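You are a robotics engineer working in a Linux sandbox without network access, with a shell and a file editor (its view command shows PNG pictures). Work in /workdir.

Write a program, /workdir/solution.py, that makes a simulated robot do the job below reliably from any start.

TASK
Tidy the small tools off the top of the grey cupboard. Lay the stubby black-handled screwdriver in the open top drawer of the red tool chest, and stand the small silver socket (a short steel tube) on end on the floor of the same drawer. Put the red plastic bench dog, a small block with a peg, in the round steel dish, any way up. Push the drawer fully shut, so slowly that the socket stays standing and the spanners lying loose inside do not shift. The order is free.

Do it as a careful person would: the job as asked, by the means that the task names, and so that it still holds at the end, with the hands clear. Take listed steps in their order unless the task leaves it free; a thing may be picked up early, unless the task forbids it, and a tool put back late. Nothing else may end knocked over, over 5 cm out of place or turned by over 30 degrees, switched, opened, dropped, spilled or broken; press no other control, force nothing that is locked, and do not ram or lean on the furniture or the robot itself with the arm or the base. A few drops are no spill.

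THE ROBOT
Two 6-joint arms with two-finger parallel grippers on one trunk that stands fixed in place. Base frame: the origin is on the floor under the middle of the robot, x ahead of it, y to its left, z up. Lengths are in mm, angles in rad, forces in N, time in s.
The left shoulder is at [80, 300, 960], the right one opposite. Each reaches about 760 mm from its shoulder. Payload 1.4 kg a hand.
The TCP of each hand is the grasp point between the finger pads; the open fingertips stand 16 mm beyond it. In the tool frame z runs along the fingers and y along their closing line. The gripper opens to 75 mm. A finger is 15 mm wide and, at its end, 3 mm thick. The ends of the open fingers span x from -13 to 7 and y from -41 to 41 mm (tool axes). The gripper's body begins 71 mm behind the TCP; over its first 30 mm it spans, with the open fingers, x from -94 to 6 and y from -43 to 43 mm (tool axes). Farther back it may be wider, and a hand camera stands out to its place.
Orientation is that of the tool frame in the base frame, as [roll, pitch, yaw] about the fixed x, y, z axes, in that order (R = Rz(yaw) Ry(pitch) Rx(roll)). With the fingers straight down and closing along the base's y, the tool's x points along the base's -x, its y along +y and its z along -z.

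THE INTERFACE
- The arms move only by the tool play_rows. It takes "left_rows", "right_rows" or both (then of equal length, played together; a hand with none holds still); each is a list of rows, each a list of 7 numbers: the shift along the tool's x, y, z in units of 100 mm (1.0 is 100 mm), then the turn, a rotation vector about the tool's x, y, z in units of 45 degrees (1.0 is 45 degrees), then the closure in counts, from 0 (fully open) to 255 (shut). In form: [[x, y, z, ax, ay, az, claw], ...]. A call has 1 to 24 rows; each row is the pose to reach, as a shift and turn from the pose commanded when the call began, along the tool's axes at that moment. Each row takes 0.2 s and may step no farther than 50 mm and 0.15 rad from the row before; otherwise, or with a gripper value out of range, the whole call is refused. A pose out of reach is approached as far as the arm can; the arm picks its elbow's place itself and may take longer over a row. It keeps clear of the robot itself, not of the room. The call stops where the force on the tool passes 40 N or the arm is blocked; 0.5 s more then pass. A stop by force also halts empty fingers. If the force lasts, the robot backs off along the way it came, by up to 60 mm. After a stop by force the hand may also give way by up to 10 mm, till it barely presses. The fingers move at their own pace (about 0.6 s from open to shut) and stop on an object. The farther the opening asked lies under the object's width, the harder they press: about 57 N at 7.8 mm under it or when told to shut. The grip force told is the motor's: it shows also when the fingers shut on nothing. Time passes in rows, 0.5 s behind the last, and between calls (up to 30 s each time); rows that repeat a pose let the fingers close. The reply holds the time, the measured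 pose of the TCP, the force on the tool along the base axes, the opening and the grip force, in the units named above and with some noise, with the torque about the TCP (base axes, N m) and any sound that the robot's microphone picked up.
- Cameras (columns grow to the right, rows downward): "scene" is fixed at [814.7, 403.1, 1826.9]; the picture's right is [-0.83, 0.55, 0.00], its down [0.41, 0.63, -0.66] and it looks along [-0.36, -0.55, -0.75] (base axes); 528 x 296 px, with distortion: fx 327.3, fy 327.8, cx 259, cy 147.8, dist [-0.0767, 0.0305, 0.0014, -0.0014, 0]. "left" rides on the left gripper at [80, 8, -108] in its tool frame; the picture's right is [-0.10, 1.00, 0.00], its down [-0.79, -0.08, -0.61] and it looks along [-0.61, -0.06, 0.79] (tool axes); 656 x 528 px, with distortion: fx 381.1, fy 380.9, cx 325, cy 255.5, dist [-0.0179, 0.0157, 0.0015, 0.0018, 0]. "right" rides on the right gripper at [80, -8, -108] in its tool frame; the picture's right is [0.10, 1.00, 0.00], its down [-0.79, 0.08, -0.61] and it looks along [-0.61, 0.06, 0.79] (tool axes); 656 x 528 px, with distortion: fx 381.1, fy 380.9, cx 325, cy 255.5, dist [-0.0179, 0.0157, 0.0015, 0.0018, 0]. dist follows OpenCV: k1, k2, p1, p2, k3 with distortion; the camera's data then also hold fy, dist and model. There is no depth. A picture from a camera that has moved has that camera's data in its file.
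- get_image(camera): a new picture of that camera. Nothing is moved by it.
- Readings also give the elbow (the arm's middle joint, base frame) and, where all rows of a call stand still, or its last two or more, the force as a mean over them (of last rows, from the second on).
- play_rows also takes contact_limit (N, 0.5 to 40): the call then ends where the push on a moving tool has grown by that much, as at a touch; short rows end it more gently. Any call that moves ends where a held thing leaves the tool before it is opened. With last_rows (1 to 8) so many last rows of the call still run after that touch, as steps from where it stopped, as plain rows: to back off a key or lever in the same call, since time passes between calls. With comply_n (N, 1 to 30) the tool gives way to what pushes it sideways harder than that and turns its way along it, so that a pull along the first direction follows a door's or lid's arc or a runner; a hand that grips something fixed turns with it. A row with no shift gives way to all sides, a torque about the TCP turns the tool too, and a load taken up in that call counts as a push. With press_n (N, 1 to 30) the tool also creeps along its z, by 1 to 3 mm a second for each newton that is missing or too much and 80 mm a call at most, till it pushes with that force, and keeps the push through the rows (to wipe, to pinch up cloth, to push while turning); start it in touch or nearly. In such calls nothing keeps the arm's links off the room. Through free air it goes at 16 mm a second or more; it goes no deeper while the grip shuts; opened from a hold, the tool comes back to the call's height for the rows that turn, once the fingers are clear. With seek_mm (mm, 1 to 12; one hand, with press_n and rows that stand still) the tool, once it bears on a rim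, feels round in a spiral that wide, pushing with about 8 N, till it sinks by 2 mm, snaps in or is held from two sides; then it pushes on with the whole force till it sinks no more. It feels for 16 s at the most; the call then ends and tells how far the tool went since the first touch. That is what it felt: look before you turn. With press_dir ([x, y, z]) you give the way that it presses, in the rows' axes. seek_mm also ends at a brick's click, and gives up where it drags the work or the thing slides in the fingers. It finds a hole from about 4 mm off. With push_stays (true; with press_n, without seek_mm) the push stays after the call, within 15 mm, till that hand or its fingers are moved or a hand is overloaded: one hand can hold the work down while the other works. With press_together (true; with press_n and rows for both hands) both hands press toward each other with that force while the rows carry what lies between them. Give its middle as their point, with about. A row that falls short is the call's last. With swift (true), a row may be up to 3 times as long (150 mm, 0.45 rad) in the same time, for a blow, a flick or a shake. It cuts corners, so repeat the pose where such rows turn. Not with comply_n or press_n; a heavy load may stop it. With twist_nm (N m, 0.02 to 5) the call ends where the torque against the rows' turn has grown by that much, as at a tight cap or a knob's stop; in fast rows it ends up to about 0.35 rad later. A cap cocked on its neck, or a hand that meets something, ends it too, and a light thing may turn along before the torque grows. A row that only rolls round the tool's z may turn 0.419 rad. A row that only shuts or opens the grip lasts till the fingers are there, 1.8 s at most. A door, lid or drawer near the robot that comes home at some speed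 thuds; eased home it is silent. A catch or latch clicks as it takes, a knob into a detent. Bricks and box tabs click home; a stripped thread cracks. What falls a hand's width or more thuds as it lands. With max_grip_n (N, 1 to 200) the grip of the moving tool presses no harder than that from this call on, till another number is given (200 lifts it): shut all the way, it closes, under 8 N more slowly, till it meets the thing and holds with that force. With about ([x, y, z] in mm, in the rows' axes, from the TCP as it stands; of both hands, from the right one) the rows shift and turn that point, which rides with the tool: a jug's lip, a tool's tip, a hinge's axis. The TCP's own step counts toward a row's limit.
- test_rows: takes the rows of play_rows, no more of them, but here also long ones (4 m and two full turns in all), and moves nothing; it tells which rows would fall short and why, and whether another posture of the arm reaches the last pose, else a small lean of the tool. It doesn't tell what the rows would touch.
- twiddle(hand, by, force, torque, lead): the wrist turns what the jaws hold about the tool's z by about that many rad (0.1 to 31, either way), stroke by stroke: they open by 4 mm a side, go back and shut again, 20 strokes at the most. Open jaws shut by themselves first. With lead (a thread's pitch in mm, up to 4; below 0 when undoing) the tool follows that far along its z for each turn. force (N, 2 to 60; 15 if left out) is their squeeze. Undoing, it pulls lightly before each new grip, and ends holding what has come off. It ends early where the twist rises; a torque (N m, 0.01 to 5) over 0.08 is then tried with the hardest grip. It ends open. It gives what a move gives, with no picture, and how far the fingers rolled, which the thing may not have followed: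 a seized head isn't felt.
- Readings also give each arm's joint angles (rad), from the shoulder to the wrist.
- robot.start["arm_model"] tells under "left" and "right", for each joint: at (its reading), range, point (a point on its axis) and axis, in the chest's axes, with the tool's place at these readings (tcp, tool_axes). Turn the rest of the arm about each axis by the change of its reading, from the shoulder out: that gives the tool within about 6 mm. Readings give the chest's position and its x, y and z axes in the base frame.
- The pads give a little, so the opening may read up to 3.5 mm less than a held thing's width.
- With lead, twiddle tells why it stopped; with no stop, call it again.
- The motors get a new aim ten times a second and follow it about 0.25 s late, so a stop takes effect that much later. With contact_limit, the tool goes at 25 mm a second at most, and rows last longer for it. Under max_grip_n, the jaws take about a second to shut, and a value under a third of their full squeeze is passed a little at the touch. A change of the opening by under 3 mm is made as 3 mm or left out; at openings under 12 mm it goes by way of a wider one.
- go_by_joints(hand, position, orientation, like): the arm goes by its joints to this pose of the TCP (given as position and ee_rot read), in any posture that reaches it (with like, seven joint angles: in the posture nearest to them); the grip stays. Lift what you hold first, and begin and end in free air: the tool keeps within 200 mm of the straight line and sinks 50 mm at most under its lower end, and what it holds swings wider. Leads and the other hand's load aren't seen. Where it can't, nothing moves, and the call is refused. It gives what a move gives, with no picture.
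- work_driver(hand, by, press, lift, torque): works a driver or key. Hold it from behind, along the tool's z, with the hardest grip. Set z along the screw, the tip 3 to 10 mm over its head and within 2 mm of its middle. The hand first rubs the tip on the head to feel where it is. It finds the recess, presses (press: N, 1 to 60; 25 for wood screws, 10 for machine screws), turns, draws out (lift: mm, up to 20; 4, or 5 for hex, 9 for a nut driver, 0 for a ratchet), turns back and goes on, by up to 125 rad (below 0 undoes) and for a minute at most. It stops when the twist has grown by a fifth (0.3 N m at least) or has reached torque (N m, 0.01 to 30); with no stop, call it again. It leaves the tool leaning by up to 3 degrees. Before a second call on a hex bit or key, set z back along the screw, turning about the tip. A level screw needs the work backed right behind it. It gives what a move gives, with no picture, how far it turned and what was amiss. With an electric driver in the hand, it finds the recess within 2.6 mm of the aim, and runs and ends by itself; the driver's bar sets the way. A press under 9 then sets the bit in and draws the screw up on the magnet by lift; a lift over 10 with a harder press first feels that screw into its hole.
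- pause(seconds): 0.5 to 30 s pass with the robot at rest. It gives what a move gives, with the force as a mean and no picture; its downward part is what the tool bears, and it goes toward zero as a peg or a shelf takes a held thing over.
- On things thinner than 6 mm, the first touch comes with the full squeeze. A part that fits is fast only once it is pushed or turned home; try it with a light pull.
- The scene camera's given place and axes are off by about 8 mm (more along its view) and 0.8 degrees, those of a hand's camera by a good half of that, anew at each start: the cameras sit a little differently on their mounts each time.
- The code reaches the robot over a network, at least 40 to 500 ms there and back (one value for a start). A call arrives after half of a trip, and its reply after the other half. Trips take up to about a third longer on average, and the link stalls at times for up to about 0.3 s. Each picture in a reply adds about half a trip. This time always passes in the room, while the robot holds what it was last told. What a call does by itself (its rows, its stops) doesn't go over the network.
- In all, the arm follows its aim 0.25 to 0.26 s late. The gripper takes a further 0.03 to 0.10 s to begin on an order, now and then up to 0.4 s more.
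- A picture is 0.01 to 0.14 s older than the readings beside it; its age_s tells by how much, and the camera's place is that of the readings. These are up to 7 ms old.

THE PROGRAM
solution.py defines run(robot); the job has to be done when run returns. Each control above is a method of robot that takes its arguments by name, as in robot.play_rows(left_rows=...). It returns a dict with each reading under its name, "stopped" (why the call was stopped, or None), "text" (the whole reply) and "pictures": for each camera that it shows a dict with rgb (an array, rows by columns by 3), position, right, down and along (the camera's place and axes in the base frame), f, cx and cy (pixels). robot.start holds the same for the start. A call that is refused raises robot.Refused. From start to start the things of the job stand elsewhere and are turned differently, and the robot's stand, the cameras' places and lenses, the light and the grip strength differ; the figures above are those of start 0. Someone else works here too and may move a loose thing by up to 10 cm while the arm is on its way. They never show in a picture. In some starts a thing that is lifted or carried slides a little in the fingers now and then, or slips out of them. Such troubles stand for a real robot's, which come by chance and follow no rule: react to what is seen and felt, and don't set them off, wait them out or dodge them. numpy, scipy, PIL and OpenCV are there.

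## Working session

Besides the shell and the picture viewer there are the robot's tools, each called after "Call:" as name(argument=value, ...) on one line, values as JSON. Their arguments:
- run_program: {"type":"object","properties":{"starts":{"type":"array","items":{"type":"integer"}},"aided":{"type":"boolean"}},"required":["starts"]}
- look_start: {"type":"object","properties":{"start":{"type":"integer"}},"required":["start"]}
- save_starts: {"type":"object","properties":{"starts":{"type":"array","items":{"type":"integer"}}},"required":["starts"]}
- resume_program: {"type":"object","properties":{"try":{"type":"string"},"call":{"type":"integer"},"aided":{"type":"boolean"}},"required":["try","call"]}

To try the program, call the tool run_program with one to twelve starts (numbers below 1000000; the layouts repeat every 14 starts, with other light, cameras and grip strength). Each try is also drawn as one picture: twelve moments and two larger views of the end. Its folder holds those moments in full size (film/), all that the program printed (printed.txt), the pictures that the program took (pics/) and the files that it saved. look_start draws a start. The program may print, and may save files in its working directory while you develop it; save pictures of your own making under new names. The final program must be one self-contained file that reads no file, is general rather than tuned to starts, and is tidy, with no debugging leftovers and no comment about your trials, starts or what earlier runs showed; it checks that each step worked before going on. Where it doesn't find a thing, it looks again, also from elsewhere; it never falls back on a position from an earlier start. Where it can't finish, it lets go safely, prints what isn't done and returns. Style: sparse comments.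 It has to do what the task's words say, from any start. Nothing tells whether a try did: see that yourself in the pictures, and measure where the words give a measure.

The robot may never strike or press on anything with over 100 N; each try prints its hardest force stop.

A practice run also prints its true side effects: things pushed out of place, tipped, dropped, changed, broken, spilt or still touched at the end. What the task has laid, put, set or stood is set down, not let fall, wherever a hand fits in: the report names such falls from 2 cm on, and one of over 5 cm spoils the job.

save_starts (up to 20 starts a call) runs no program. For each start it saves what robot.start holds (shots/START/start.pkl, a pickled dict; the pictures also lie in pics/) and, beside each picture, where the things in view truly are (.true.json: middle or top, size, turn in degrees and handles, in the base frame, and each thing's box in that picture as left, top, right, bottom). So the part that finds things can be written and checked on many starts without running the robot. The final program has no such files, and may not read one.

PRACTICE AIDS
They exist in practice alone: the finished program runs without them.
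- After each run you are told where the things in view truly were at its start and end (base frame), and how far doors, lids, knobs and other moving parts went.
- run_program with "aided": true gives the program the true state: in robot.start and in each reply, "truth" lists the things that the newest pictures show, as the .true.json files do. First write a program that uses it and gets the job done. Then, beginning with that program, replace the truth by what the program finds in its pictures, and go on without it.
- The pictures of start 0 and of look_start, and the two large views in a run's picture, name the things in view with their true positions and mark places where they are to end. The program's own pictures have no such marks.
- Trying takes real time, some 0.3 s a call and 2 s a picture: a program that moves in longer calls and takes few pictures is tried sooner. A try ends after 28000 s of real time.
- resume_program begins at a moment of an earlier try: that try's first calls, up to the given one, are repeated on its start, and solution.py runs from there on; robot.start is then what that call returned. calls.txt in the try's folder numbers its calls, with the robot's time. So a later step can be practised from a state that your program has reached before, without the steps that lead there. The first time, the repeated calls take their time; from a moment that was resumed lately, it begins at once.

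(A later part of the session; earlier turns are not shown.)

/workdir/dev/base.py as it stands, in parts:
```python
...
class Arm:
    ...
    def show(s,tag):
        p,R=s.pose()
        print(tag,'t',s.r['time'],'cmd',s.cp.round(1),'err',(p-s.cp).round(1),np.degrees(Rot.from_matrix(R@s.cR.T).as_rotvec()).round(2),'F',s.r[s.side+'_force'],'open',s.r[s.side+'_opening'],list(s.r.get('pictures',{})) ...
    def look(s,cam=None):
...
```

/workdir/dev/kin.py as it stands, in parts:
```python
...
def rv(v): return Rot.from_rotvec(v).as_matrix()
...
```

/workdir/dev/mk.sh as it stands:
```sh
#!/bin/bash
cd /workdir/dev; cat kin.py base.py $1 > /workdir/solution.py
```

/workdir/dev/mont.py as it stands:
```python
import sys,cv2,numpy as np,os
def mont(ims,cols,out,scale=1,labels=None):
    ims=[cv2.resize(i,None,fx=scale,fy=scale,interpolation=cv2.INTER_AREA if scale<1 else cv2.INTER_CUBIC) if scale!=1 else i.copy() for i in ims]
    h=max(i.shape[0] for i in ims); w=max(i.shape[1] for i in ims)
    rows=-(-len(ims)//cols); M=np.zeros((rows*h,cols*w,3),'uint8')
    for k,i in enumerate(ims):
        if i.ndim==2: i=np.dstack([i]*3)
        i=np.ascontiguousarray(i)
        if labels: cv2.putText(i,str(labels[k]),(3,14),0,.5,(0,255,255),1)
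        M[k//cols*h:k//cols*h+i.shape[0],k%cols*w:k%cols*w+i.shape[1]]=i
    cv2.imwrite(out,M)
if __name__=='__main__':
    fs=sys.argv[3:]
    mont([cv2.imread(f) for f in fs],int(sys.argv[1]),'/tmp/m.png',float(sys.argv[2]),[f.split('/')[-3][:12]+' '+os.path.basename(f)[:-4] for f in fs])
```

Call:
run_program(starts=[0,3,6,12], aided=true)

```text
start 0: the program ran to its end; ended at 93 s after 67 calls; force stops 0; side effects: none; picture: runs/003_start0/film.png
truly, at the start (base frame, mm): thirteen millimetre socket middle [519.0, -277.0, 914.0], turned -14.0 degrees; stubby screwdriver middle [676.0, -233.0, 916.0], turned 27.0 degrees; bench dog middle [522.0, -202.0, 920.0], turned -118.0 degrees; steel parts dish middle [587.0, -10.0, 921.0], turned 1.0 degrees; top tool chest drawer middle [369.0, -750.0, 872.0], slid to 250.0 (shut 0.0, open 375.0); ten millimetre spanner middle [317.0, -506.0, 855.0], turned -36.0 degrees; measuring jug middle [671.0, 240.0, 972.0], turned -120.0 degrees; twelve millimetre spanner middle [409.0, -700.0, 856.0], turned -179.0 degrees; fourteen millimetre spanner middle [409.0, -785.0, 856.0], turned -180.0 degrees; seventeen millimetre spanner middle [409.0, -870.0, 857.0], turned 178.0 degrees; left cupboard door middle [507.0, 195.0, 470.0], turned to 0.0 degrees (shut 0.0, open 105.0)
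truly, at the end (base frame, mm): thirteen millimetre socket middle [519.0, -277.0, 914.0], turned -14.0 degrees; stubby screwdriver middle [676.0, -233.0, 916.0], turned 27.0 degrees; bench dog middle [522.0, -202.0, 920.0], turned -118.0 degrees; steel parts dish middle [587.0, -10.0, 921.0], turned 1.0 degrees; top tool chest drawer middle [369.0, -750.0, 872.0], slid to 250.0 (shut 0.0, open 375.0); measuring jug middle [671.0, 240.0, 972.0], turned -120.0 degrees; bottom right parts cabinet drawer middle [863.0, -285.0, 1229.0], slid to 0.0 (shut 0.0, open 125.0); left cupboard door middle [507.0, 195.0, 470.0], turned to 0.0 degrees (shut 0.0, open 105.0); shop towel middle [677.0, -601.0, 961.0], its own corners [[814.0, -446.0, 961.0], [533.0, -463.0, 961.0], [545.0, -747.0, 962.0], [826.0, -730.0, 961.0]], 100% lying open; bottom left parts cabinet drawer middle [863.0, 6.0, 1229.0], slid to 0.0 (shut 0.0, open 125.0); motor oil bottle middle [828.0, 300.0, 1011.0], turned -90.0 degrees
truly, parts that move: top tool chest drawer slides from 0 (shut) to 375 (open) mm: 250 at the start, 250 to 250 on the way, 250 at the end; left cupboard door turns from 0 (shut) to 105 (open) degrees: 0 at the start, 0 to 0 on the way, 0 at the end; bottom third parts cabinet drawer slides from 0 (shut) to 125 (open) mm: 0 at the start, 0 to 0 on the way, 0 at the end; bottom left parts cabinet drawer slides from 0 (shut) to 125 (open) mm: 0 at the start, 0 to 0 on the way, 0 at the end; bottom right parts cabinet drawer slides from 0 (shut) to 125 (open) mm: 0 at the start, 0 to 0 on the way, 0 at the end
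.7, -1.7] open 75.0 []
glide t 65.5 cmd [ 510.  -204.5 1060. ] err [ 0.6 -1.7 -5.6] [-0.22  1.16 -0.19] F [-0.8, -0.3, -2.8] open 75.0 []
move t 66.8 cmd [ 512.  -204.5 1060. ] err [ 0.1 -1.3 -2.7] [-0.12  0.71 -0.18] F [-5.8, -1.4, -4.5] open 75.0 []
move t 68.1 cmd [ 514.  -204.5 1060. ] err [-0.3 -1.2  0.6] [-0.03  0.03 -0.21] F [-4.9, -0.8, -2.7] open 75.0 []
move t 69.4 cmd [ 516.  -204.5 1060. ] err [-0.3 -1.3  3. ] [ 0.11 -0.41 -0.18] F [-4.9, -1.1, -3.1] open 75.0 []
move t 70.7 cmd [ 518.  -204.5 1060. ] err [-1.1 -1.1  2.5] [ 0.06 -0.42 -0.27] F [-6.9, -1.5, -4.1] open 75.0 []
move t 72.0 cmd [ 516.  -204.5 1060. ] err [ 0.8 -0.8  2.6] [ 0.07 -0.42 -0.21] F [-0.6, -0.3, 0.8] open 75.0 []
move t 73.2 cmd [ 514.  -204.5 1060. ] err [ 1.4 -0.9  0. ] [-0.04  0.09 -0.21] F [2.0, 0.6, 2.7] open 75.0 []
move t 74.6 cmd [ 512.  -204.5 1060. ] err [ 1.3 -1.6 -5. ] [-0.24  0.98 -0.21] F [10.7, 2.7, 5.7] open 75.0 []
move t 75.9 cmd [ 510.  -204.5 1060. ] err [ 1.2 -1.6 -4.6] [-0.24  0.98 -0.21] F [5.8, 0.8, 4.0] open 75.0 []
move t 77.2 cmd [ 510.  -202.5 1060. ] err [ 0.8 -1.7 -4.4] [-0.13  1.   -0.04] F [5.8, 0.6, 2.9] open 75.0 []
move t 78.4 cmd [ 510.  -200.5 1060. ] err [ 0.3 -1.8 -4.5] [-0.13  1.   -0.04] F [0.0, -1.4, -0.9] open 75.0 []
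move t 79.7 cmd [ 510.  -198.5 1060. ] err [-0.3 -1.3 -4.6] [-0.13  1.    0.08] F [-0.1, -1.0, -0.8] open 75.0 []
move t 81.0 cmd [ 510.  -200.5 1060. ] err [ 0.5 -0.1 -4.5] [-0.01  0.91  0.02] F [5.1, 1.1, 3.1] open 75.0 []
move t 82.2 cmd [ 510.  -202.5 1060. ] err [ 0.6  0.9 -4.7] [-0.01  0.91 -0.1 ] F [2.7, 1.2, 1.8] open 75.0 []
move t 83.5 cmd [ 510.  -204.5 1060. ] err [ 0.6  1.7 -4.4] [-0.11  0.89 -0.27] F [5.1, 1.4, 3.3] open 75.0 []
move t 84.8 cmd [ 510.  -204.5 1058. ] err [ 0.1  1.5 -4.2] [-0.13  1.   -0.21] F [5.3, 2.0, 3.1] open 75.0 []
move t 86.1 cmd [ 510.  -204.5 1056. ] err [-0.5  1.3 -4.2] [-0.15  1.12 -0.21] F [5.9, 1.7, 3.8] open 75.0 []
move t 87.3 cmd [ 510.  -204.5 1054. ] err [-0.7  1.2 -4. ] [-0.13  1.   -0.21] F [1.8, 0.8, 0.3] open 75.0 []
move t 88.6 cmd [ 510.  -204.5 1056. ] err [-0.7  1.2 -5.4] [-0.11  0.89 -0.21] F [-1.6, -0.1, -2.3] open 75.0 []
move t 89.8 cmd [ 510.  -204.5 1058. ] err [ 0.4  1.4 -0.9] [ 0.06  0.11 -0.21] F [-1.4, -0.5, -2.3] open 75.0 []
move t 91.1 cmd [ 510.  -204.5 1060. ] err [-0.4  1.2 -0.8] [ 0.06  0.11 -0.21] F [-4.6, -0.8, -3.4] open 75.0 []
move t 92.4 cmd [ 510.  -204.5 1062. ] err [-0.2  1.1  1.7] [ 0.14 -0.29 -0.21] F [-6.0, 0.0, -3.2] open 75.0 []

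start 3: the program ran to its end; ended at 71 s after 67 calls; force stops 0; side effects: none; picture: runs/003_start3/film.png
truly, at the start (base frame, mm): thirteen millimetre socket middle [514.0, -282.0, 914.0], turned -127.0 degrees; top tool chest drawer inside top [409.0, -700.0, 852.0], turned -90.0 degrees; stubby screwdriver middle [659.0, -213.0, 916.0], turned -119.0 degrees; bench dog middle [555.0, -22.0, 920.0], turned 87.0 degrees; steel parts dish middle [537.0, 128.0, 921.0], turned 105.0 degrees; top tool chest drawer middle [319.0, -700.0, 872.0], slid to 250.0 (shut 0.0, open 375.0); ten millimetre spanner middle [299.0, -469.0, 855.0], turned 81.0 degrees; measuring jug middle [588.0, 349.0, 972.0], turned -120.0 degrees; twelve millimetre spanner middle [359.0, -650.0, 856.0], turned -179.0 degrees; shop towel middle [627.0, -551.0, 961.0], its own corners [[764.0, -396.0, 961.0], [483.0, -413.0, 961.0], [495.0, -697.0, 962.0], [776.0, -680.0, 961.0]], 100% lying open; fourteen millimetre spanner middle [359.0, -735.0, 856.0], turned -180.0 degrees; left cupboard door middle [457.0, 245.0, 470.0], turned to 0.0 degrees (shut 0.0, open 105.0)
truly, at the end (base frame, mm): thirteen millimetre socket middle [514.0, -282.0, 914.0], turned -127.0 degrees; top tool chest drawer inside top [409.0, -700.0, 852.0], turned -90.0 degrees; stubby screwdriver middle [659.0, -213.0, 916.0], turned -119.0 degrees; bench dog middle [555.0, -22.0, 920.0], turned 87.0 degrees; steel parts dish middle [537.0, 128.0, 921.0], turned 105.0 degrees; top tool chest drawer middle [319.0, -700.0, 872.0], slid to 250.0 (shut 0.0, open 375.0); ten millimetre spanner middle [299.0, -469.0, 855.0], turned 81.0 degrees; measuring jug middle [588.0, 349.0, 972.0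], turned -120.0 degrees; spare lock nut middle [774.0, -120.0, 1216.0], turned 180.0 degrees; spare lock nut middle [786.0, -154.0, 1216.0], turned -163.0 degrees; bottom second parts cabinet drawer middle [813.0, -41.0, 1229.0], slid to 0.0 (shut 0.0, open 125.0); bottom third parts cabinet drawer middle [813.0, -138.0, 1229.0], slid to 0.0 (shut 0.0, open 125.0); bottom left parts cabinet drawer middle [813.0, 56.0, 1229.0], slid to 0.0 (shut 0.0, open 125.0); funnel middle [770.0, 160.0, 962.0], turned 180.0 degrees; bottom right parts cabinet drawer middle [813.0, -235.0, 1229.0], slid to 0.0 (shut 0.0, open 125.0); third second parts cabinet drawer middle [813.0, -41.0, 1302.0], slid to 0.0 (shut 0.0, open 125.0)
truly, parts that move: top tool chest drawer slides from 0 (shut) to 375 (open) mm: 250 at the start, 250 to 250 on the way, 250 at the end; left cupboard door turns from 0 (shut) to 105 (open) degrees: 0 at the start, 0 to 0 on the way, 0 at the end; second tool chest drawer slides from 0 (shut) to 375 (open) mm: 0 at the start, 0 to 0 on the way, 0 at the end; bottom right parts cabinet drawer slides from 0 (shut) to 125 (open) mm: 0 at the start, 0 to 0 on the way, 0 at the end; third right parts cabinet drawer slides from 0 (shut) to 125 (open) mm: 0 at the start, 0 to 0 on the way, 0 at the end; bottom third parts cabinet drawer slides from 0 (shut) to 125 (open) mm: 0 at the start, 0 to 0 on the way, 0 at the end; bottom second parts cabinet drawer slides from 0 (shut) to 125 (open) mm: 0 at the start, 0 to 0 on the way, 0 at the end; third third parts cabinet drawer slides from 0 (shut) to 125 (open) mm: 0 at the start, 0 to 0 on the way, 0 at the end
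F [-7.3, -5.0, -3.1] open 75.0 []
glide t 51.1 cmd [ 461.1  -74.8 1060. ] err [ 4.6  2.  -4.3] [-0.12  0.17 -0.02] F [5.6, 2.6, 1.7] open 75.0 []
move t 52.0 cmd [ 463.1  -74.8 1060. ] err [ 0.8  0.9 -4.4] [-0.38  0.62 -0.02] F [-1.0, -1.2, -3.6] open 75.0 []
move t 53.0 cmd [ 465.1  -74.8 1060. ] err [0.3 1.2 0.5] [ 0.04 -0.   -0.1 ] F [-2.3, -1.4, -2.7] open 75.0 []
move t 54.0 cmd [ 467.1  -74.8 1060. ] err [-1.2  1.1  1.8] [ 0.08 -0.18 -0.13] F [-4.0, -2.5, -4.1] open 75.0 []
move t 54.9 cmd [ 469.1  -74.8 1060. ] err [-0.9  1.2  3.4] [ 0.26 -0.4  -0.22] F [-5.4, -2.2, -4.0] open 75.0 []
move t 55.9 cmd [ 467.1  -74.8 1060. ] err [0.4 1.3 2.3] [ 0.18 -0.25 -0.22] F [2.3, 1.3, 1.9] open 75.0 []
move t 56.9 cmd [ 465.1  -74.8 1060. ] err [ 0.9  0.8 -1.7] [-0.18  0.27 -0.14] F [3.9, 2.2, 2.8] open 75.0 []
move t 57.8 cmd [ 463.1  -74.8 1060. ] err [ 0.9  0.3 -4.8] [-0.42  0.79 -0.11] F [5.1, 2.0, 3.1] open 75.0 []
move t 58.8 cmd [ 461.1  -74.8 1060. ] err [ 1.2 -0.1 -4.4] [-0.42  0.79  0.  ] F [5.8, 2.9, 3.5] open 75.0 []
move t 59.8 cmd [ 461.1  -72.8 1060. ] err [ 0.9 -1.6 -4.4] [-0.36  0.69  0.  ] F [4.3, 1.5, 2.3] open 75.0 []
move t 60.7 cmd [ 461.1  -70.8 1060. ] err [-0.5 -0.7 -4.3] [-0.42  0.79  0.12] F [-1.0, -1.4, -2.2] open 75.0 []
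move t 61.7 cmd [ 461.1  -68.8 1060. ] err [-0.3 -0.6 -1.4] [-0.09  0.32  0.1 ] F [-2.9, -2.2, -2.8] open 75.0 []
move t 62.6 cmd [ 461.1  -70.8 1060. ] err [ 0.2  0.4 -1.2] [-0.09  0.32  0.04] F [1.2, 0.4, 0.5] open 75.0 []
move t 63.6 cmd [ 461.1  -72.8 1060. ] err [ 0.5  1.6 -1.8] [-0.12  0.37 -0.08] F [3.7, 1.9, 2.8] open 75.0 []
move t 64.6 cmd [ 461.1  -74.8 1060. ] err [ 0.3  2.8 -3.1] [-0.32  0.52 -0.14] F [4.6, 3.0, 2.6] open 75.0 []
move t 65.5 cmd [ 461.1  -74.8 1058. ] err [ 0.   2.5 -4.1] [-0.46  0.77 -0.14] F [4.6, 4.1, 2.4] open 75.0 []
move t 66.5 cmd [ 461.1  -74.8 1056. ] err [ 0.   2.4 -4.1] [-0.46  0.77 -0.14] F [4.9, 3.9, 3.3] open 75.0 []
move t 67.5 cmd [ 461.1  -74.8 1054. ] err [-0.9  2.2 -3.9] [-0.46  0.77 -0.14] F [1.2, -0.7, -0.5] open 75.0 []
move t 68.5 cmd [ 461.1  -74.8 1056. ] err [-0.7  1.9 -5.7] [-0.46  0.77 -0.14] F [-1.0, 0.9, -2.0] open 75.0 []
move t 69.4 cmd [ 461.1  -74.8 1058. ] err [-0.5  2.3 -5.6] [-0.34  0.57 -0.13] F [-1.3, 0.6, -2.7] open 75.0 []
move t 70.4 cmd [ 461.1  -74.8 1060. ] err [-0.4  2.1 -4.8] [-0.22  0.44 -0.11] F [-2.2, 0.0, -2.9] open 75.0 []
move t 71.4 cmd [ 461.1  -74.8 1062. ] err [-0.4  2.1 -3.1] [-0.06  0.07 -0.13] F [-2.3, -1.3, -2.3] open 75.0 []

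start 6: the program ran to its end; ended at 80 s after 65 calls; force stops 0; side effects: none; picture: runs/003_start6/film.png
truly, at the start (base frame, mm): thirteen millimetre socket middle [582.0, -147.0, 914.0], turned 15.0 degrees; top tool chest drawer inside top [459.0, -700.0, 852.0], turned -90.0 degrees; stubby screwdriver middle [646.0, -163.0, 916.0], turned 83.0 degrees; bench dog middle [756.0, -67.0, 920.0], turned -156.0 degrees; steel parts dish middle [659.0, 75.0, 921.0], turned 93.0 degrees; top tool chest drawer middle [369.0, -700.0, 872.0], slid to 250.0 (shut 0.0, open 375.0); ten millimetre spanner middle [329.0, -499.0, 855.0], turned -5.0 degrees; measuring jug middle [688.0, 290.0, 972.0], turned -120.0 degrees; twelve millimetre spanner middle [409.0, -650.0, 856.0], turned -179.0 degrees; left cupboard door middle [507.0, 245.0, 470.0], turned to 0.0 degrees (shut 0.0, open 105.0); fourteen millimetre spanner middle [409.0, -735.0, 856.0], turned -180.0 degrees; motor oil bottle middle [828.0, 350.0, 1011.0], turned -90.0 degrees
truly, at the end (base frame, mm): thirteen millimetre socket middle [582.0, -147.0, 914.0], turned 15.0 degrees; top tool chest drawer inside top [459.0, -700.0, 852.0], turned -90.0 degrees; stubby screwdriver middle [646.0, -163.0, 916.0], turned 83.0 degrees; bench dog middle [756.0, -67.0, 920.0], turned -156.0 degrees; steel parts dish middle [659.0, 75.0, 921.0], turned 93.0 degrees; top tool chest drawer middle [369.0, -700.0, 872.0], slid to 250.0 (shut 0.0, open 375.0); ten millimetre spanner middle [329.0, -499.0, 855.0], turned -5.0 degrees; measuring jug middle [688.0, 290.0, 972.0], turned -120.0 degrees; steel washer middle [823.0, -220.0, 1213.0], turned 180.0 degrees; bottom third parts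 cabinet drawer middle [863.0, -138.0, 1229.0], slid to 0.0 (shut 0.0, open 125.0); bottom right parts cabinet drawer middle [863.0, -235.0, 1229.0], slid to 0.0 (shut 0.0, open 125.0); bottom second parts cabinet drawer middle [863.0, -41.0, 1229.0], slid to 0.0 (shut 0.0, open 125.0); left cupboard door middle [507.0, 245.0, 470.0], turned to 0.0 degrees (shut 0.0, open 105.0); third third parts cabinet drawer middle [863.0, -138.0, 1302.0], slid to 0.0 (shut 0.0, open 125.0); motor oil bottle middle [828.0, 350.0, 1011.0], turned -90.0 degrees; third right parts cabinet drawer middle [863.0, -235.0, 1302.0], slid to 0.0 (shut 0.0, open 125.0)
truly, parts that move: top tool chest drawer slides from 0 (shut) to 375 (open) mm: 250 at the start, 250 to 250 on the way, 250 at the end; left cupboard door turns from 0 (shut) to 105 (open) degrees: 0 at the start, 0 to 0 on the way, 0 at the end; bottom third parts cabinet drawer slides from 0 (shut) to 125 (open) mm: 0 at the start, 0 to 0 on the way, 0 at the end; bottom right parts cabinet drawer slides from 0 (shut) to 125 (open) mm: 0 at the start, 0 to 0 on the way, 0 at the end; bottom second parts cabinet drawer slides from 0 (shut) to 125 (open) mm: 0 at the start, 0 to 0 on the way, 0 at the end; third right parts cabinet drawer slides from 0 (shut) to 125 (open) mm: 0 at the start, 0 to 0 on the way, 0 at the end; third third parts cabinet drawer slides from 0 (shut) to 125 (open) mm: 0 at the start, 0 to 0 on the way, 0 at the end; bottom left parts cabinet drawer slides from 0 (shut) to 125 (open) mm: 0 at the start, 0 to 0 on the way, 0 at the end
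0.12] F [-13.8, -5.3, -2.8] open 75.0 []
glide t 56.5 cmd [ 496.2 -154.  1060. ] err [ 2.8 -0.1 -4.8] [-0.05  0.08  0.19] F [4.3, 0.8, 2.4] open 75.0 []
move t 57.6 cmd [ 498.2 -154.  1060. ] err [-0.2 -0.8 -3.6] [-0.09  0.19  0.08] F [-2.1, -1.3, -2.4] open 75.0 []
move t 58.7 cmd [ 500.2 -154.  1060. ] err [-1.  -0.2  2. ] [ 0.11 -0.41  0.19] F [-6.9, -2.1, -4.1] open 75.0 []
move t 59.8 cmd [ 502.2 -154.  1060. ] err [-0.4  0.3  2. ] [ 0.13 -0.46  0.19] F [-5.7, -1.3, -4.5] open 75.0 []
move t 60.8 cmd [ 504.2 -154.  1060. ] err [-0.7  0.2  2. ] [ 0.14 -0.34  0.11] F [-5.5, -1.4, -3.9] open 75.0 []
move t 61.9 cmd [ 502.2 -154.  1060. ] err [1.1 0.3 2. ] [ 0.18 -0.45  0.11] F [2.5, 0.4, 1.8] open 75.0 []
move t 63.0 cmd [ 500.2 -154.  1060. ] err [ 0.6  0.4 -3.3] [-0.13  0.48  0.22] F [4.9, 0.8, 2.8] open 75.0 []
move t 64.1 cmd [ 498.2 -154.  1060. ] err [ 1.4  0.3 -4.6] [-0.2   0.69  0.22] F [5.9, 0.7, 4.1] open 75.0 []
move t 65.2 cmd [ 496.2 -154.  1060. ] err [ 1.  -0.2 -4.4] [-0.3   0.78  0.3 ] F [6.1, 1.1, 3.2] open 75.0 []
move t 66.2 cmd [ 496.2 -152.  1060. ] err [ 0.6 -0.9 -4.2] [-0.17  0.76  0.19] F [5.1, 2.0, 3.0] open 75.0 []
move t 67.3 cmd [ 496.2 -150.  1060. ] err [ 0.1 -0.7 -4.1] [-0.04  0.69  0.36] F [5.0, 0.5, 2.7] open 75.0 []
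move t 68.4 cmd [ 496.2 -148.  1060. ] err [-0.3 -0.4 -4.1] [-0.04  0.69  0.36] F [-0.7, -1.0, -1.4] open 75.0 []
move t 69.5 cmd [ 496.2 -150.  1060. ] err [-0.1  0.8 -4. ] [-0.04  0.69  0.25] F [2.4, -0.1, 1.6] open 75.0 []
move t 70.6 cmd [ 496.2 -152.  1060. ] err [ 0.1  1.9 -4.2] [-0.04  0.69  0.13] F [5.2, 2.0, 3.9] open 75.0 []
move t 71.7 cmd [ 496.2 -154.  1060. ] err [-0.2  3.2 -4.1] [-0.04  0.69  0.13] F [5.4, 2.2, 2.8] open 75.0 []
move t 72.9 cmd [ 496.2 -154.  1058. ] err [-0.6  2.1 -4.1] [-0.06  0.74  0.13] F [10.8, 2.9, 5.9] open 75.0 []
move t 74.0 cmd [ 496.2 -154.  1056. ] err [-0.3  1.7 -3.9] [-0.1   0.85  0.08] F [5.2, 1.9, 3.1] open 75.0 []
move t 75.1 cmd [ 496.2 -154.  1054. ] err [-0.2  1.8 -4.4] [-0.1   0.85  0.08] F [4.5, 2.0, 3.3] open 75.0 []
move t 76.2 cmd [ 496.2 -154.  1056. ] err [-0.2  1.8 -6.4] [-0.1   0.85  0.08] F [1.3, 0.5, -0.1] open 75.0 []
move t 77.2 cmd [ 496.2 -154.  1058. ] err [-0.1  1.2 -7.4] [-0.1   0.85  0.08] F [-1.4, 0.3, -2.9] open 75.0 []
move t 78.3 cmd [ 496.2 -154.  1060. ] err [ 0.4  1.5 -4.1] [0.09 0.31 0.08] F [-1.6, 0.2, -2.4] open 75.0 []
move t 79.3 cmd [ 496.2 -154.  1062. ] err [-0.   1.  -3.1] [0.01 0.22 0.02] F [-5.8, -1.5, -5.2] open 75.0 []

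start 12: the program ran to its end; ended at 75 s after 67 calls; force stops 0; side effects: none; picture: runs/003_start12/film.png
truly, at the start (base frame, mm): thirteen millimetre socket middle [545.0, -147.0, 914.0], turned -23.0 degrees; top tool chest drawer inside top [409.0, -750.0, 852.0], turned -90.0 degrees; stubby screwdriver middle [608.0, -247.0, 916.0], turned -96.0 degrees; bench dog middle [633.0, -99.0, 920.0], turned -65.0 degrees; steel parts dish middle [518.0, 99.0, 921.0], turned 24.0 degrees; top tool chest drawer middle [319.0, -750.0, 872.0], slid to 250.0 (shut 0.0, open 375.0); ten millimetre spanner middle [270.0, -530.0, 855.0], turned -40.0 degrees; ten millimetre socket middle [529.0, -530.0, 773.0], turned -180.0 degrees; measuring jug middle [588.0, 315.0, 972.0], turned -120.0 degrees; shop towel middle [627.0, -601.0, 961.0], its own corners [[764.0, -446.0, 961.0], [483.0, -463.0, 961.0], [495.0, -747.0, 962.0], [776.0, -730.0, 961.0]], 100% lying open; right cupboard door middle [457.0, -155.0, 470.0], turned to 0.0 degrees (shut 0.0, open 105.0)
truly, at the end (base frame, mm): thirteen millimetre socket middle [545.0, -147.0, 914.0], turned -23.0 degrees; top tool chest drawer inside top [409.0, -750.0, 852.0], turned -90.0 degrees; stubby screwdriver middle [608.0, -247.0, 916.0], turned -96.0 degrees; bench dog middle [633.0, -99.0, 920.0], turned -65.0 degrees; steel parts dish middle [518.0, 99.0, 921.0], turned 24.0 degrees; top tool chest drawer middle [319.0, -750.0, 872.0], slid to 250.0 (shut 0.0, open 375.0); ten millimetre spanner middle [270.0, -530.0, 855.0], turned -40.0 degrees; measuring jug middle [588.0, 315.0, 972.0], turned -120.0 degrees; bottom third parts cabinet drawer middle [813.0, -188.0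, 1229.0], slid to 0.0 (shut 0.0, open 125.0); bottom second parts cabinet drawer middle [813.0, -91.0, 1229.0], slid to 0.0 (shut 0.0, open 125.0); bottom right parts cabinet drawer middle [813.0, -285.0, 1229.0], slid to 0.0 (shut 0.0, open 125.0); bottom left parts cabinet drawer middle [813.0, 6.0, 1229.0], slid to 0.0 (shut 0.0, open 125.0); third third parts cabinet drawer middle [813.0, -188.0, 1302.0], slid to 0.0 (shut 0.0, open 125.0); third second parts cabinet drawer middle [813.0, -91.0, 1302.0], slid to 0.0 (shut 0.0, open 125.0); funnel middle [770.0, 125.0, 962.0], turned 180.0 degrees; third right parts cabinet drawer middle [813.0, -285.0, 1302.0], slid to 0.0 (shut 0.0, open 125.0)
truly, parts that move: top tool chest drawer slides from 0 (shut) to 375 (open) mm: 250 at the start, 250 to 250 on the way, 250 at the end; right cupboard door turns from 0 (shut) to 105 (open) degrees: 0 at the start, 0 to 0 on the way, 0 at the end; bottom right parts cabinet drawer slides from 0 (shut) to 125 (open) mm: 0 at the start, 0 to 0 on the way, 0 at the end; bottom third parts cabinet drawer slides from 0 (shut) to 125 (open) mm: 0 at the start, 0 to 0 on the way, 0 at the end; third right parts cabinet drawer slides from 0 (shut) to 125 (open) mm: 0 at the start, 0 to 0 on the way, 0 at the end; third third parts cabinet drawer slides from 0 (shut) to 125 (open) mm: 0 at the start, 0 to 0 on the way, 0 at the end; bottom second parts cabinet drawer slides from 0 (shut) to 125 (open) mm: 0 at the start, 0 to 0 on the way, 0 at the end; third second parts cabinet drawer slides from 0 (shut) to 125 (open) mm: 0 at the start, 0 to 0 on the way, 0 at the end
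] F [0.8, -0.2, 0.5] open 75.0 []
glide t 53.5 cmd [ 494.1 -147.7 1060. ] err [ 3.6  0.  -4.9] [-0.09  0.01 -0.09] F [4.0, 1.1, 1.3] open 75.0 []
move t 54.5 cmd [ 496.1 -147.7 1060. ] err [ 1.3 -1.1 -4.4] [-0.11  0.06 -0.15] F [-3.1, 0.1, -3.1] open 75.0 []
move t 55.6 cmd [ 498.1 -147.7 1060. ] err [ 0.3 -0.9  2.2] [ 0.2  -0.8  -0.26] F [0.5, 0.2, 1.1] open 75.0 []
move t 56.6 cmd [ 500.1 -147.7 1060. ] err [-0.4 -0.1  2.3] [ 0.16 -0.7  -0.15] F [-2.6, -1.6, -1.7] open 75.0 []
move t 57.6 cmd [ 502.1 -147.7 1060. ] err [-0.9 -0.3  2.4] [ 0.16 -0.7  -0.26] F [-5.8, -0.8, -4.6] open 75.0 []
move t 58.6 cmd [ 500.1 -147.7 1060. ] err [0.6 0.2 2.7] [ 0.16 -0.7  -0.15] F [1.5, -0.4, 1.5] open 75.0 []
move t 59.6 cmd [ 498.1 -147.7 1060. ] err [ 0.1 -0.6 -3.4] [-0.24  0.44 -0.15] F [-0.2, 0.6, -0.2] open 75.0 []
move t 60.7 cmd [ 496.1 -147.7 1060. ] err [ 0.6 -0.6 -5.2] [-0.31  0.66 -0.15] F [7.3, 2.2, 3.1] open 75.0 []
move t 61.7 cmd [ 494.1 -147.7 1060. ] err [ 0.5 -0.9 -4.6] [-0.33  0.71 -0.09] F [6.4, 1.6, 3.8] open 75.0 []
move t 62.7 cmd [ 494.1 -145.7 1060. ] err [ 0.3 -2.  -4.6] [-0.33  0.71 -0.09] F [5.1, 0.9, 1.8] open 75.0 []
move t 63.7 cmd [ 494.1 -143.7 1060. ] err [-0.7 -1.6 -4.7] [-0.29  0.73  0.05] F [2.1, -0.7, 0.3] open 75.0 []
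move t 64.8 cmd [ 494.1 -141.7 1060. ] err [-1.3 -1.5 -4.6] [-0.23  0.75  0.2 ] F [-0.7, -1.5, -2.1] open 75.0 []
move t 65.8 cmd [ 494.1 -143.7 1060. ] err [-1.1  0.  -4.5] [-0.23  0.75  0.09] F [1.8, -0.4, 0.5] open 75.0 []
move t 66.8 cmd [ 494.1 -145.7 1060. ] err [-0.8  0.9 -4.3] [-0.23  0.75  0.03] F [3.1, 1.0, 1.8] open 75.0 []
move t 67.8 cmd [ 494.1 -147.7 1060. ] err [-0.8  1.9 -4.5] [-0.3   0.78 -0.11] F [5.3, 2.6, 2.7] open 75.0 []
move t 68.8 cmd [ 494.1 -147.7 1058. ] err [-0.4  2.2 -4.6] [-0.3   0.78 -0.11] F [6.4, 2.3, 2.9] open 75.0 []
move t 69.9 cmd [ 494.1 -147.7 1056. ] err [-0.1  2.1 -5.2] [-0.3   0.78 -0.11] F [5.1, 2.2, 4.4] open 75.0 []
move t 70.9 cmd [ 494.1 -147.7 1054. ] err [-0.3  2.  -5.4] [-0.3   0.78 -0.11] F [5.4, 2.5, 3.2] open 75.0 []
move t 71.9 cmd [ 494.1 -147.7 1056. ] err [-0.3  1.9 -7.4] [-0.3   0.78 -0.11] F [1.0, 0.5, -1.1] open 75.0 []
move t 73.0 cmd [ 494.1 -147.7 1058. ] err [-0.1  2.  -5.5] [-0.12  0.42 -0.15] F [-1.4, -0.9, -2.7] open 75.0 []
move t 74.0 cmd [ 494.1 -147.7 1060. ] err [-0.2  2.1 -2.8] [-0.01  0.09 -0.15] F [-2.4, -0.8, -2.9] open 75.0 []
move t 75.0 cmd [ 494.1 -147.7 1062. ] err [-0.2  2.   0.6] [ 0.21 -0.37 -0.06] F [-2.5, -0.9, -2.7] open 75.0 []
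```

```bash
cd /workdir; ls runs/003_start0/pics/*right.png | wc -l; python3 dev/mont.py 4 0.6 $(ls runs/003_start0/pics/*right.png | tail -n +2)
```

```text
21
```

View /tmp/m.png

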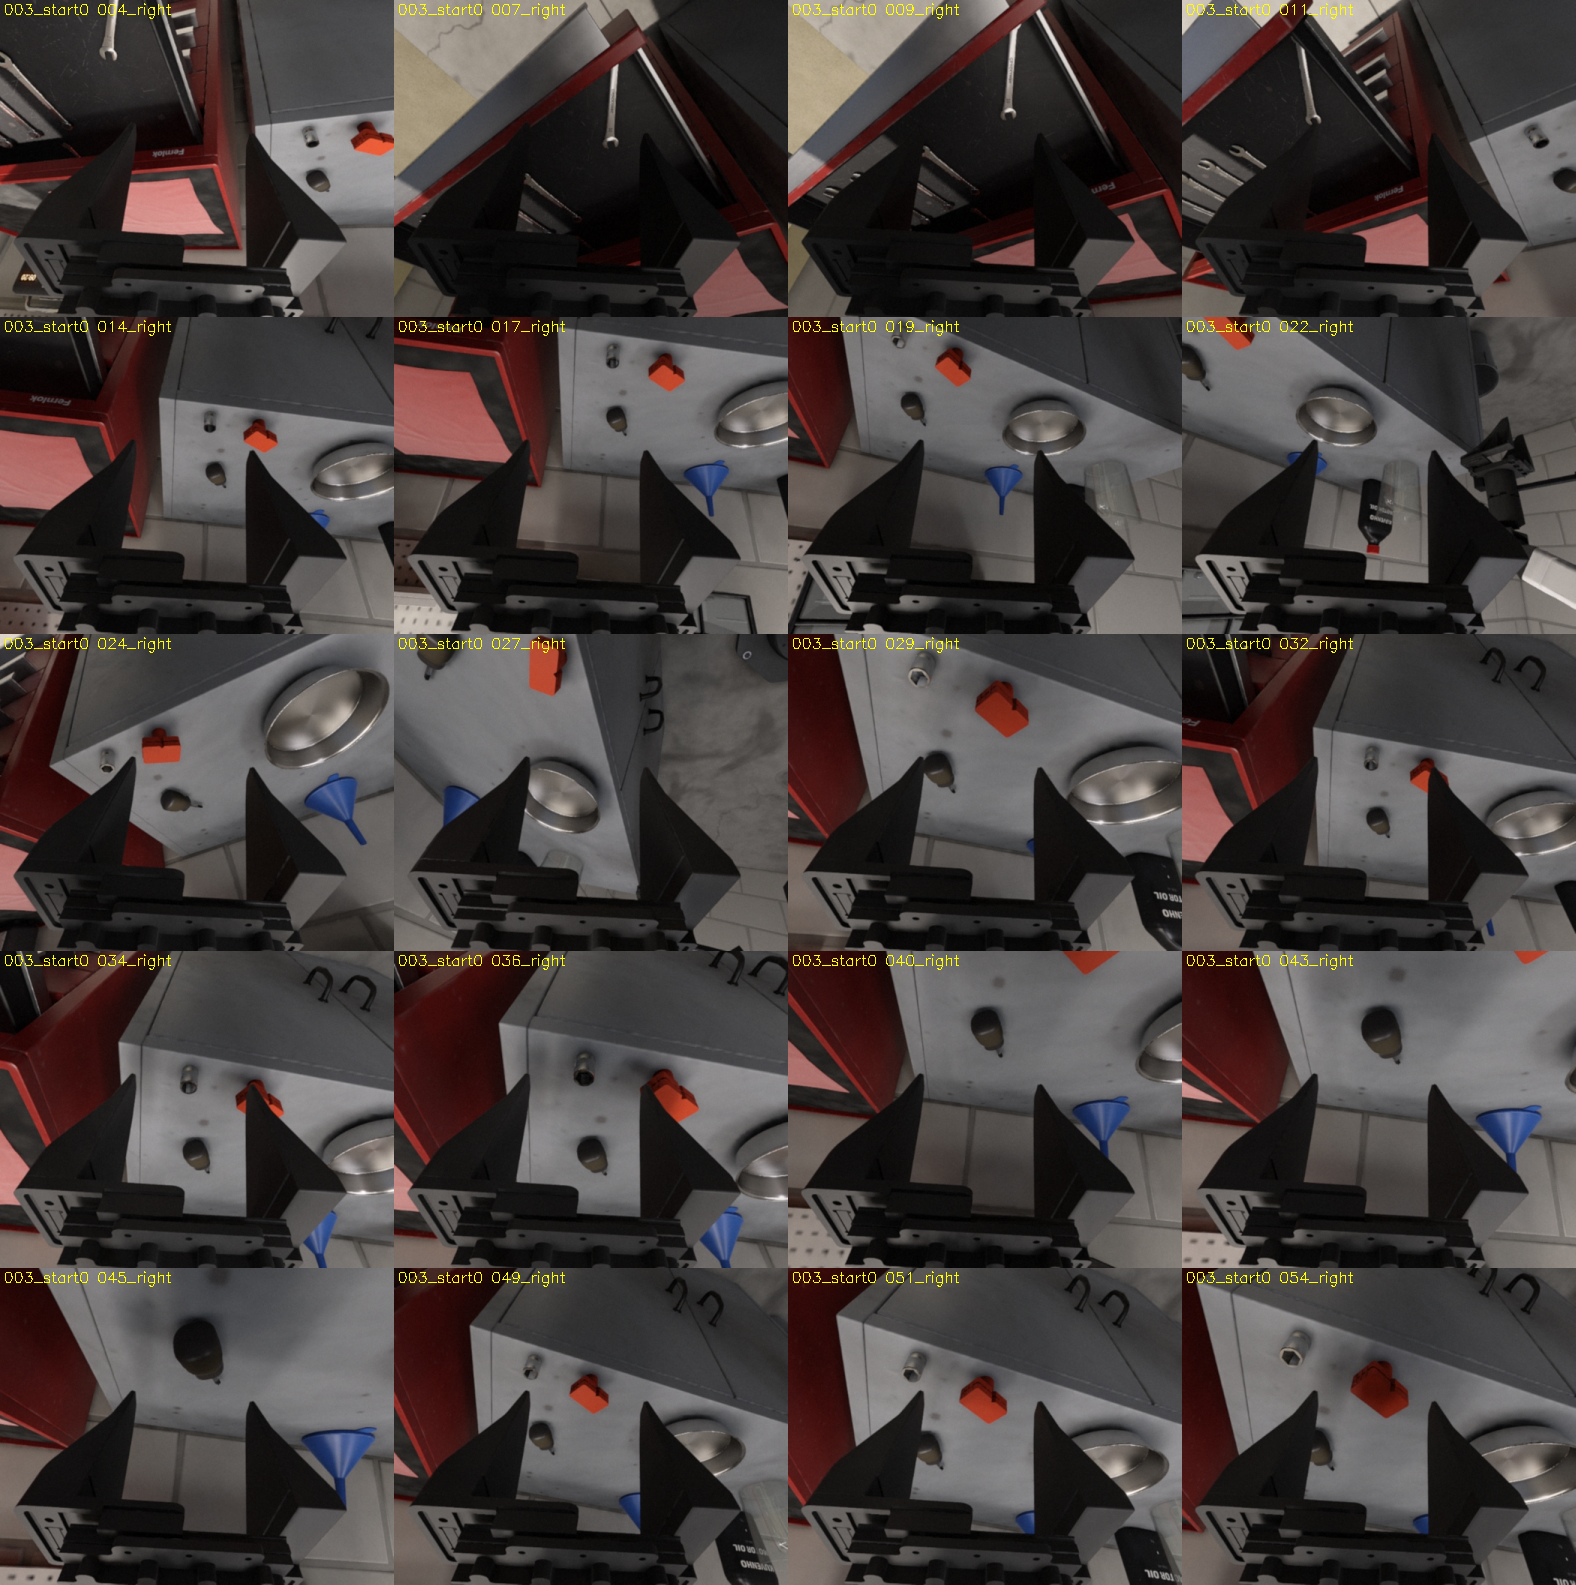

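```bash
cd /workdir/dev; cat > cam.py <<'E'
import numpy as np, cv2, pickle, glob, json
from kin import *
from mont import mont
class Cam:
    def __init__(s,pic):
        s.rgb=pic['rgb']; s.K=np.array([[pic['f'],0,pic['cx']],[0,pic['fy'],pic['cy']],[0,0,1]]); s.d=np.array(pic['dist'],float)
        s.R=Rot.from_matrix(np.array([pic['right'],pic['down'],pic['along']]).T).as_matrix(); s.p=np.array(pic['position'],float)
        s.R0,s.p0=s.R.copy(),s.p.copy()
    def set(s,e):
        s.R=rv(np.radians(e[:3]))@s.R0; s.p=s.p0+e[3:6]; return s
    def proj(s,P):
        c=(np.asarray(P,float)-s.p)@s.R; z=np.where(c[...,2]>1,c[...,2],np.nan); x=c[...,0]/z; y=c[...,1]/z
        r=x*x+y*y; r=np.where(r<2,r,np.nan); k1,k2,p1,p2=s.d[:4]; g=1+k1*r+k2*r*r
        return np.stack([s.K[0,0]*(x*g+2*p1*x*y+p2*(r+2*x*x))+s.K[0,2],s.K[1,1]*(y*g+p1*(r+2*y*y)+2*p2*x*y)+s.K[1,2]],-1)
    def ray(s,uv):
        n=cv2.undistortPoints(np.asarray(uv,float).reshape(-1,1,2),s.K,s.d).reshape(-1,2)
        return (np.c_[n,np.ones(len(n))]@s.R.T).reshape(np.shape(uv)[:-1]+(3,))
    def onz(s,uv,z):
        r=s.ray(uv); return s.p+r*((z-s.p[2])/r[...,2])[...,None]
def load(run):
    return pickle.load(open(glob.glob(f'/workdir/runs/{run}/log.pkl')[0],'rb'))
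def things(L):
    T={}
    for d in L:
        for t in d.get('truth',[]): T.setdefault(t['name'],t)
    return T
def offset(T):
    h=T['top tool chest drawer']['handles'][0]; return np.array([h[0]-206,h[1]+750,0.])
E
cat > /tmp/t.py <<'E'
import sys; sys.path.insert(0,'/workdir/dev')
from cam import *
# top-down rectification of scene pictures in the furniture frame
ims=[]
for s,z in ((4,900),(11,900),(2,900),(4,962),(11,962),(2,962)):
    st=pickle.load(open(f'/workdir/shots/{s}/start.pkl','rb')); c=Cam(st['pictures']['scene'])
    T={t['name']:t for t in json.load(open(f'/workdir/shots/{s}/pics/000_scene.true.json'))['things']}; o=offset(T)
    X,Y=np.meshgrid(np.arange(1000,100,-1.8),np.arange(450,-1150,-1.8),indexing='xy')
    uv=c.proj(np.stack([X,Y,X*0+z],-1)+o).astype('f4')
    im=cv2.remap(c.rgb[...,::-1],np.nan_to_num(uv[...,0],nan=-9),np.nan_to_num(uv[...,1],nan=-9),cv2.INTER_CUBIC).transpose(1,0,2).copy()
    for x in range(200,1000,100): cv2.putText(im,str(x),(0,int((1000-x)/1.8)),0,.35,(0,255,255)); cv2.line(im,(0,int((1000-x)/1.8)),(900,int((1000-x)/1.8)),(0,120,0))
    for y in range(-1100,450,100): cv2.putText(im,str(y),(int((450-y)/1.8),10),0,.35,(0,255,255)); cv2.line(im,(int((450-y)/1.8),0),(int((450-y)/1.8),500),(0,120,0))
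    ims.append(im)
mont([ims[i] for i in (0,3,1,4,2,5)],2,'/tmp/m.png')
E
python3 /tmp/t.py
```

```text
(no output)
```

View /tmp/m.png

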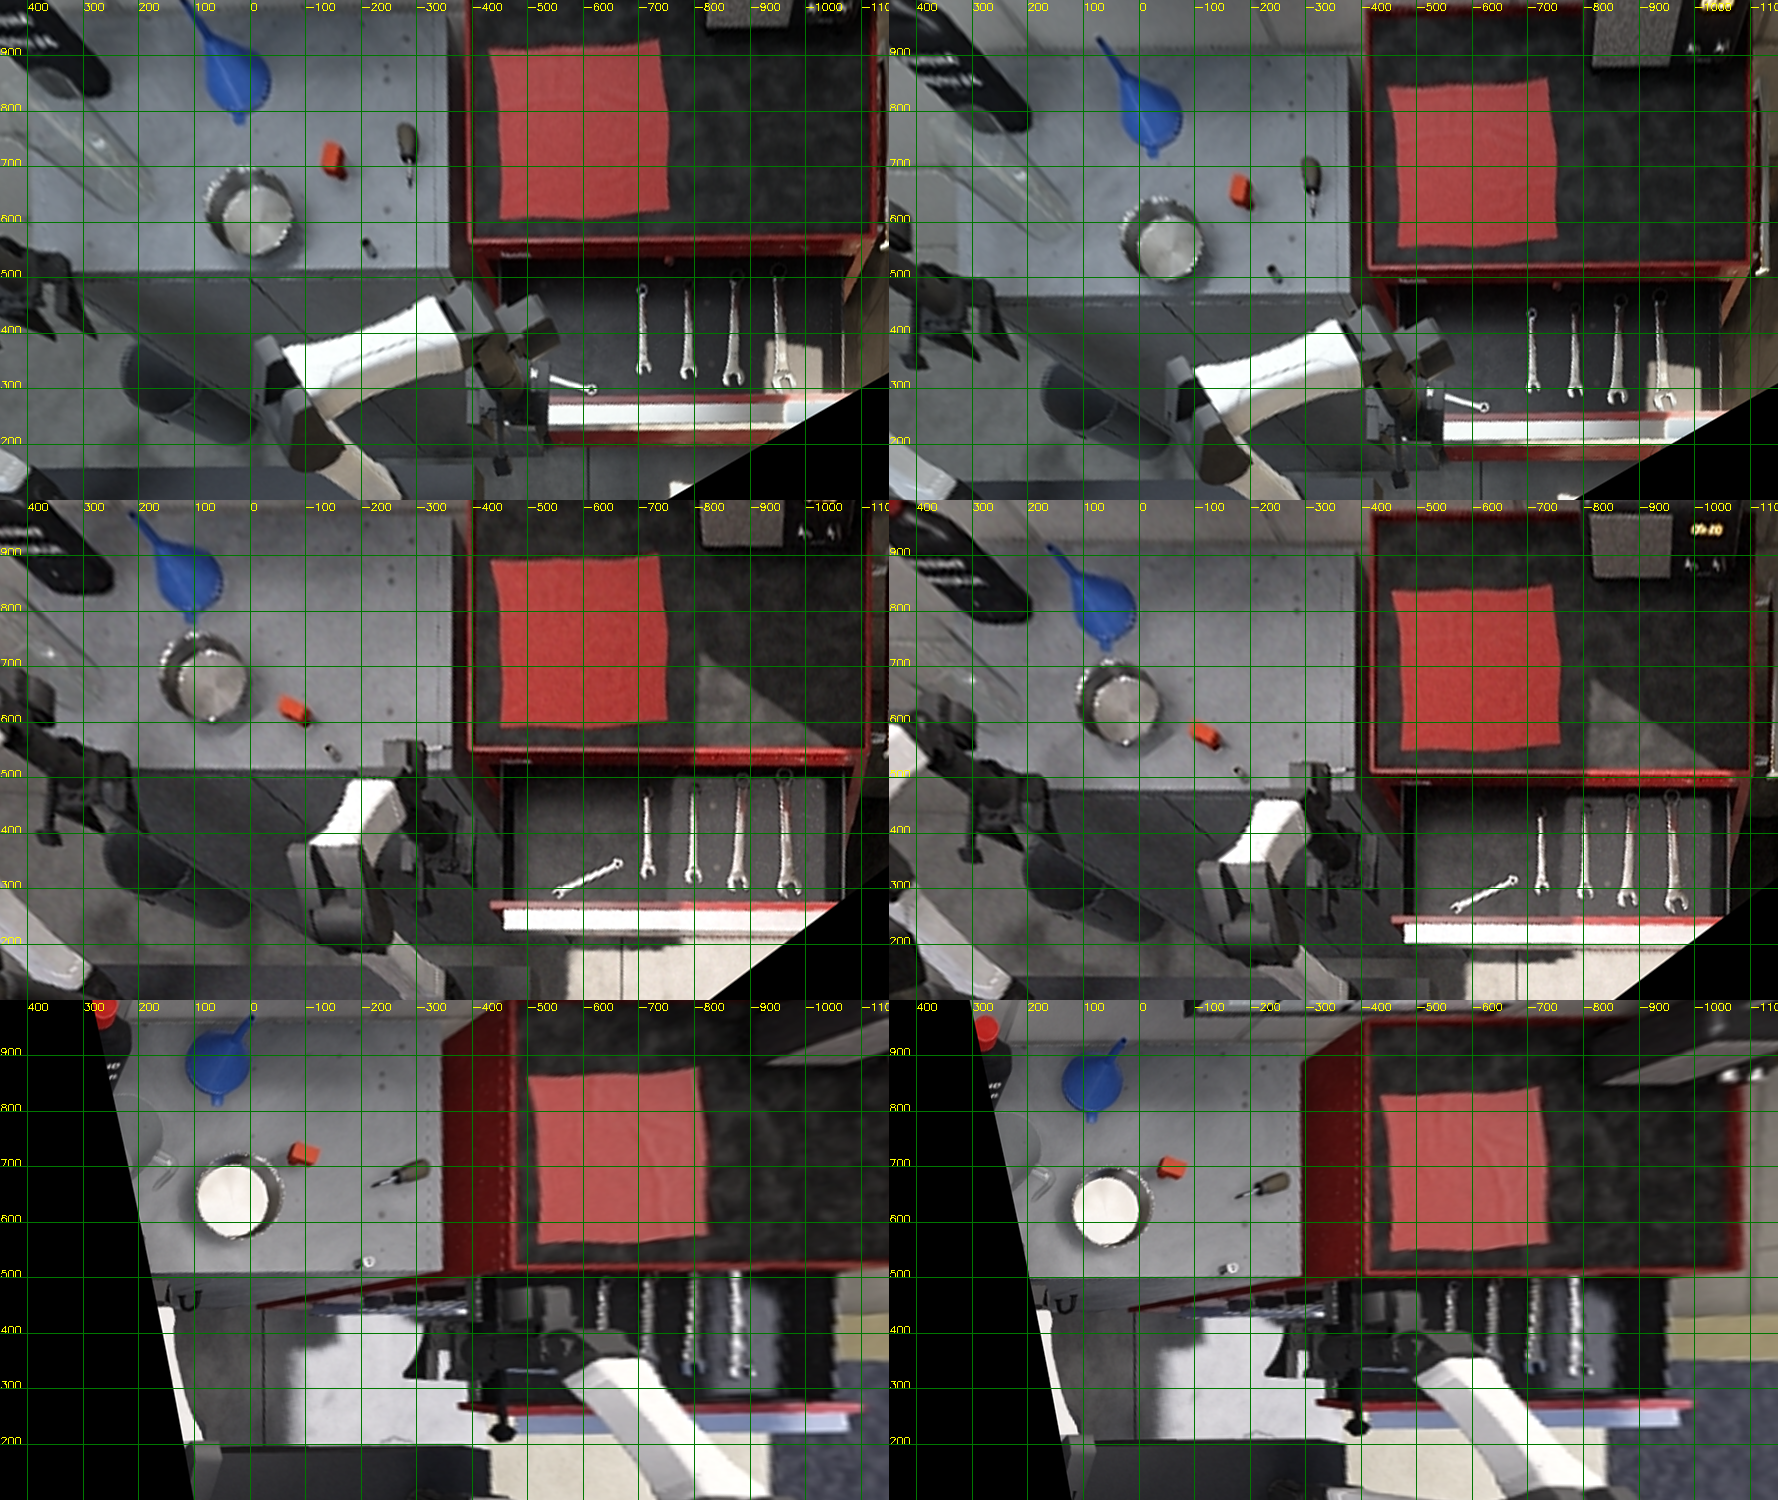

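```bash
cd /workdir/dev; cat > /tmp/t.py <<'E'
import sys; sys.path.insert(0,'/workdir/dev')
from cam import *
from scipy.optimize import least_squares
for run in ('003_start0','003_start3','003_start6','003_start12'):
    L=load(run); T=things(L); o=offset(T)
    obs=[]
    for d in L:
        if d['tag']=='look' and 'right' in d['pictures']:
            c=Cam(d['pictures']['right'])
            for t in d['truth']:
                if 'box' in t and t['name'] in('thirteen millimetre socket',):
                    b=t['box']; 
                    if min(b)>3 and b[2]<650: obs.append((c,np.array(t['centre']),np.array([b[0]+b[2],b[1]+b[3]])/2,b))
    def f(e,tool):
        r=[]
        for c,P,uv,b in obs:
            if tool: c.set(np.r_[c.R0@e[:3],c.R0@e[3:]])
            else: c.set(e)
            r+=list(c.proj(P)-uv)
        return np.array(r)
    print(run,len(obs),'raw',np.abs(f(np.zeros(6),0)).mean().round(1))
    for tool_ in (0,1):
        s=least_squares(f,np.zeros(6),args=(tool_,),loss='soft_l1'); print(tool_,s.x.round(1),np.abs(s.fun).mean().round(2)); 
    print(s.fun.round(1))
E
python3 /tmp/t.py
```

```text
003_start0 0 raw nan
0 [0. 0. 0. 0. 0. 0.] nan
1 [0. 0. 0. 0. 0. 0.] nan
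[]
003_start3 0 raw nan
0 [0. 0. 0. 0. 0. 0.] nan
1 [0. 0. 0. 0. 0. 0.] nan
[]
003_start6 0 raw nan
0 [0. 0. 0. 0. 0. 0.] nan
1 [0. 0. 0. 0. 0. 0.] nan
[]
003_start12 0 raw nan
0 [0. 0. 0. 0. 0. 0.] nan
1 [0. 0. 0. 0. 0. 0.] nan
[]/tmp/t.py:21: RuntimeWarning: Mean of empty slice.
  print(run,len(obs),'raw',np.abs(f(np.zeros(6),0)).mean().round(1))
numpy/_core/_methods.py:144: RuntimeWarning: invalid value encountered in scalar divide
  ret = ret.dtype.type(ret / rcount)
/tmp/t.py:23: RuntimeWarning: Mean of empty slice.
  s=least_squares(f,np.zeros(6),args=(tool_,),loss='soft_l1'); print(tool_,s.x.round(1),np.abs(s.fun).mean().round(2));
```

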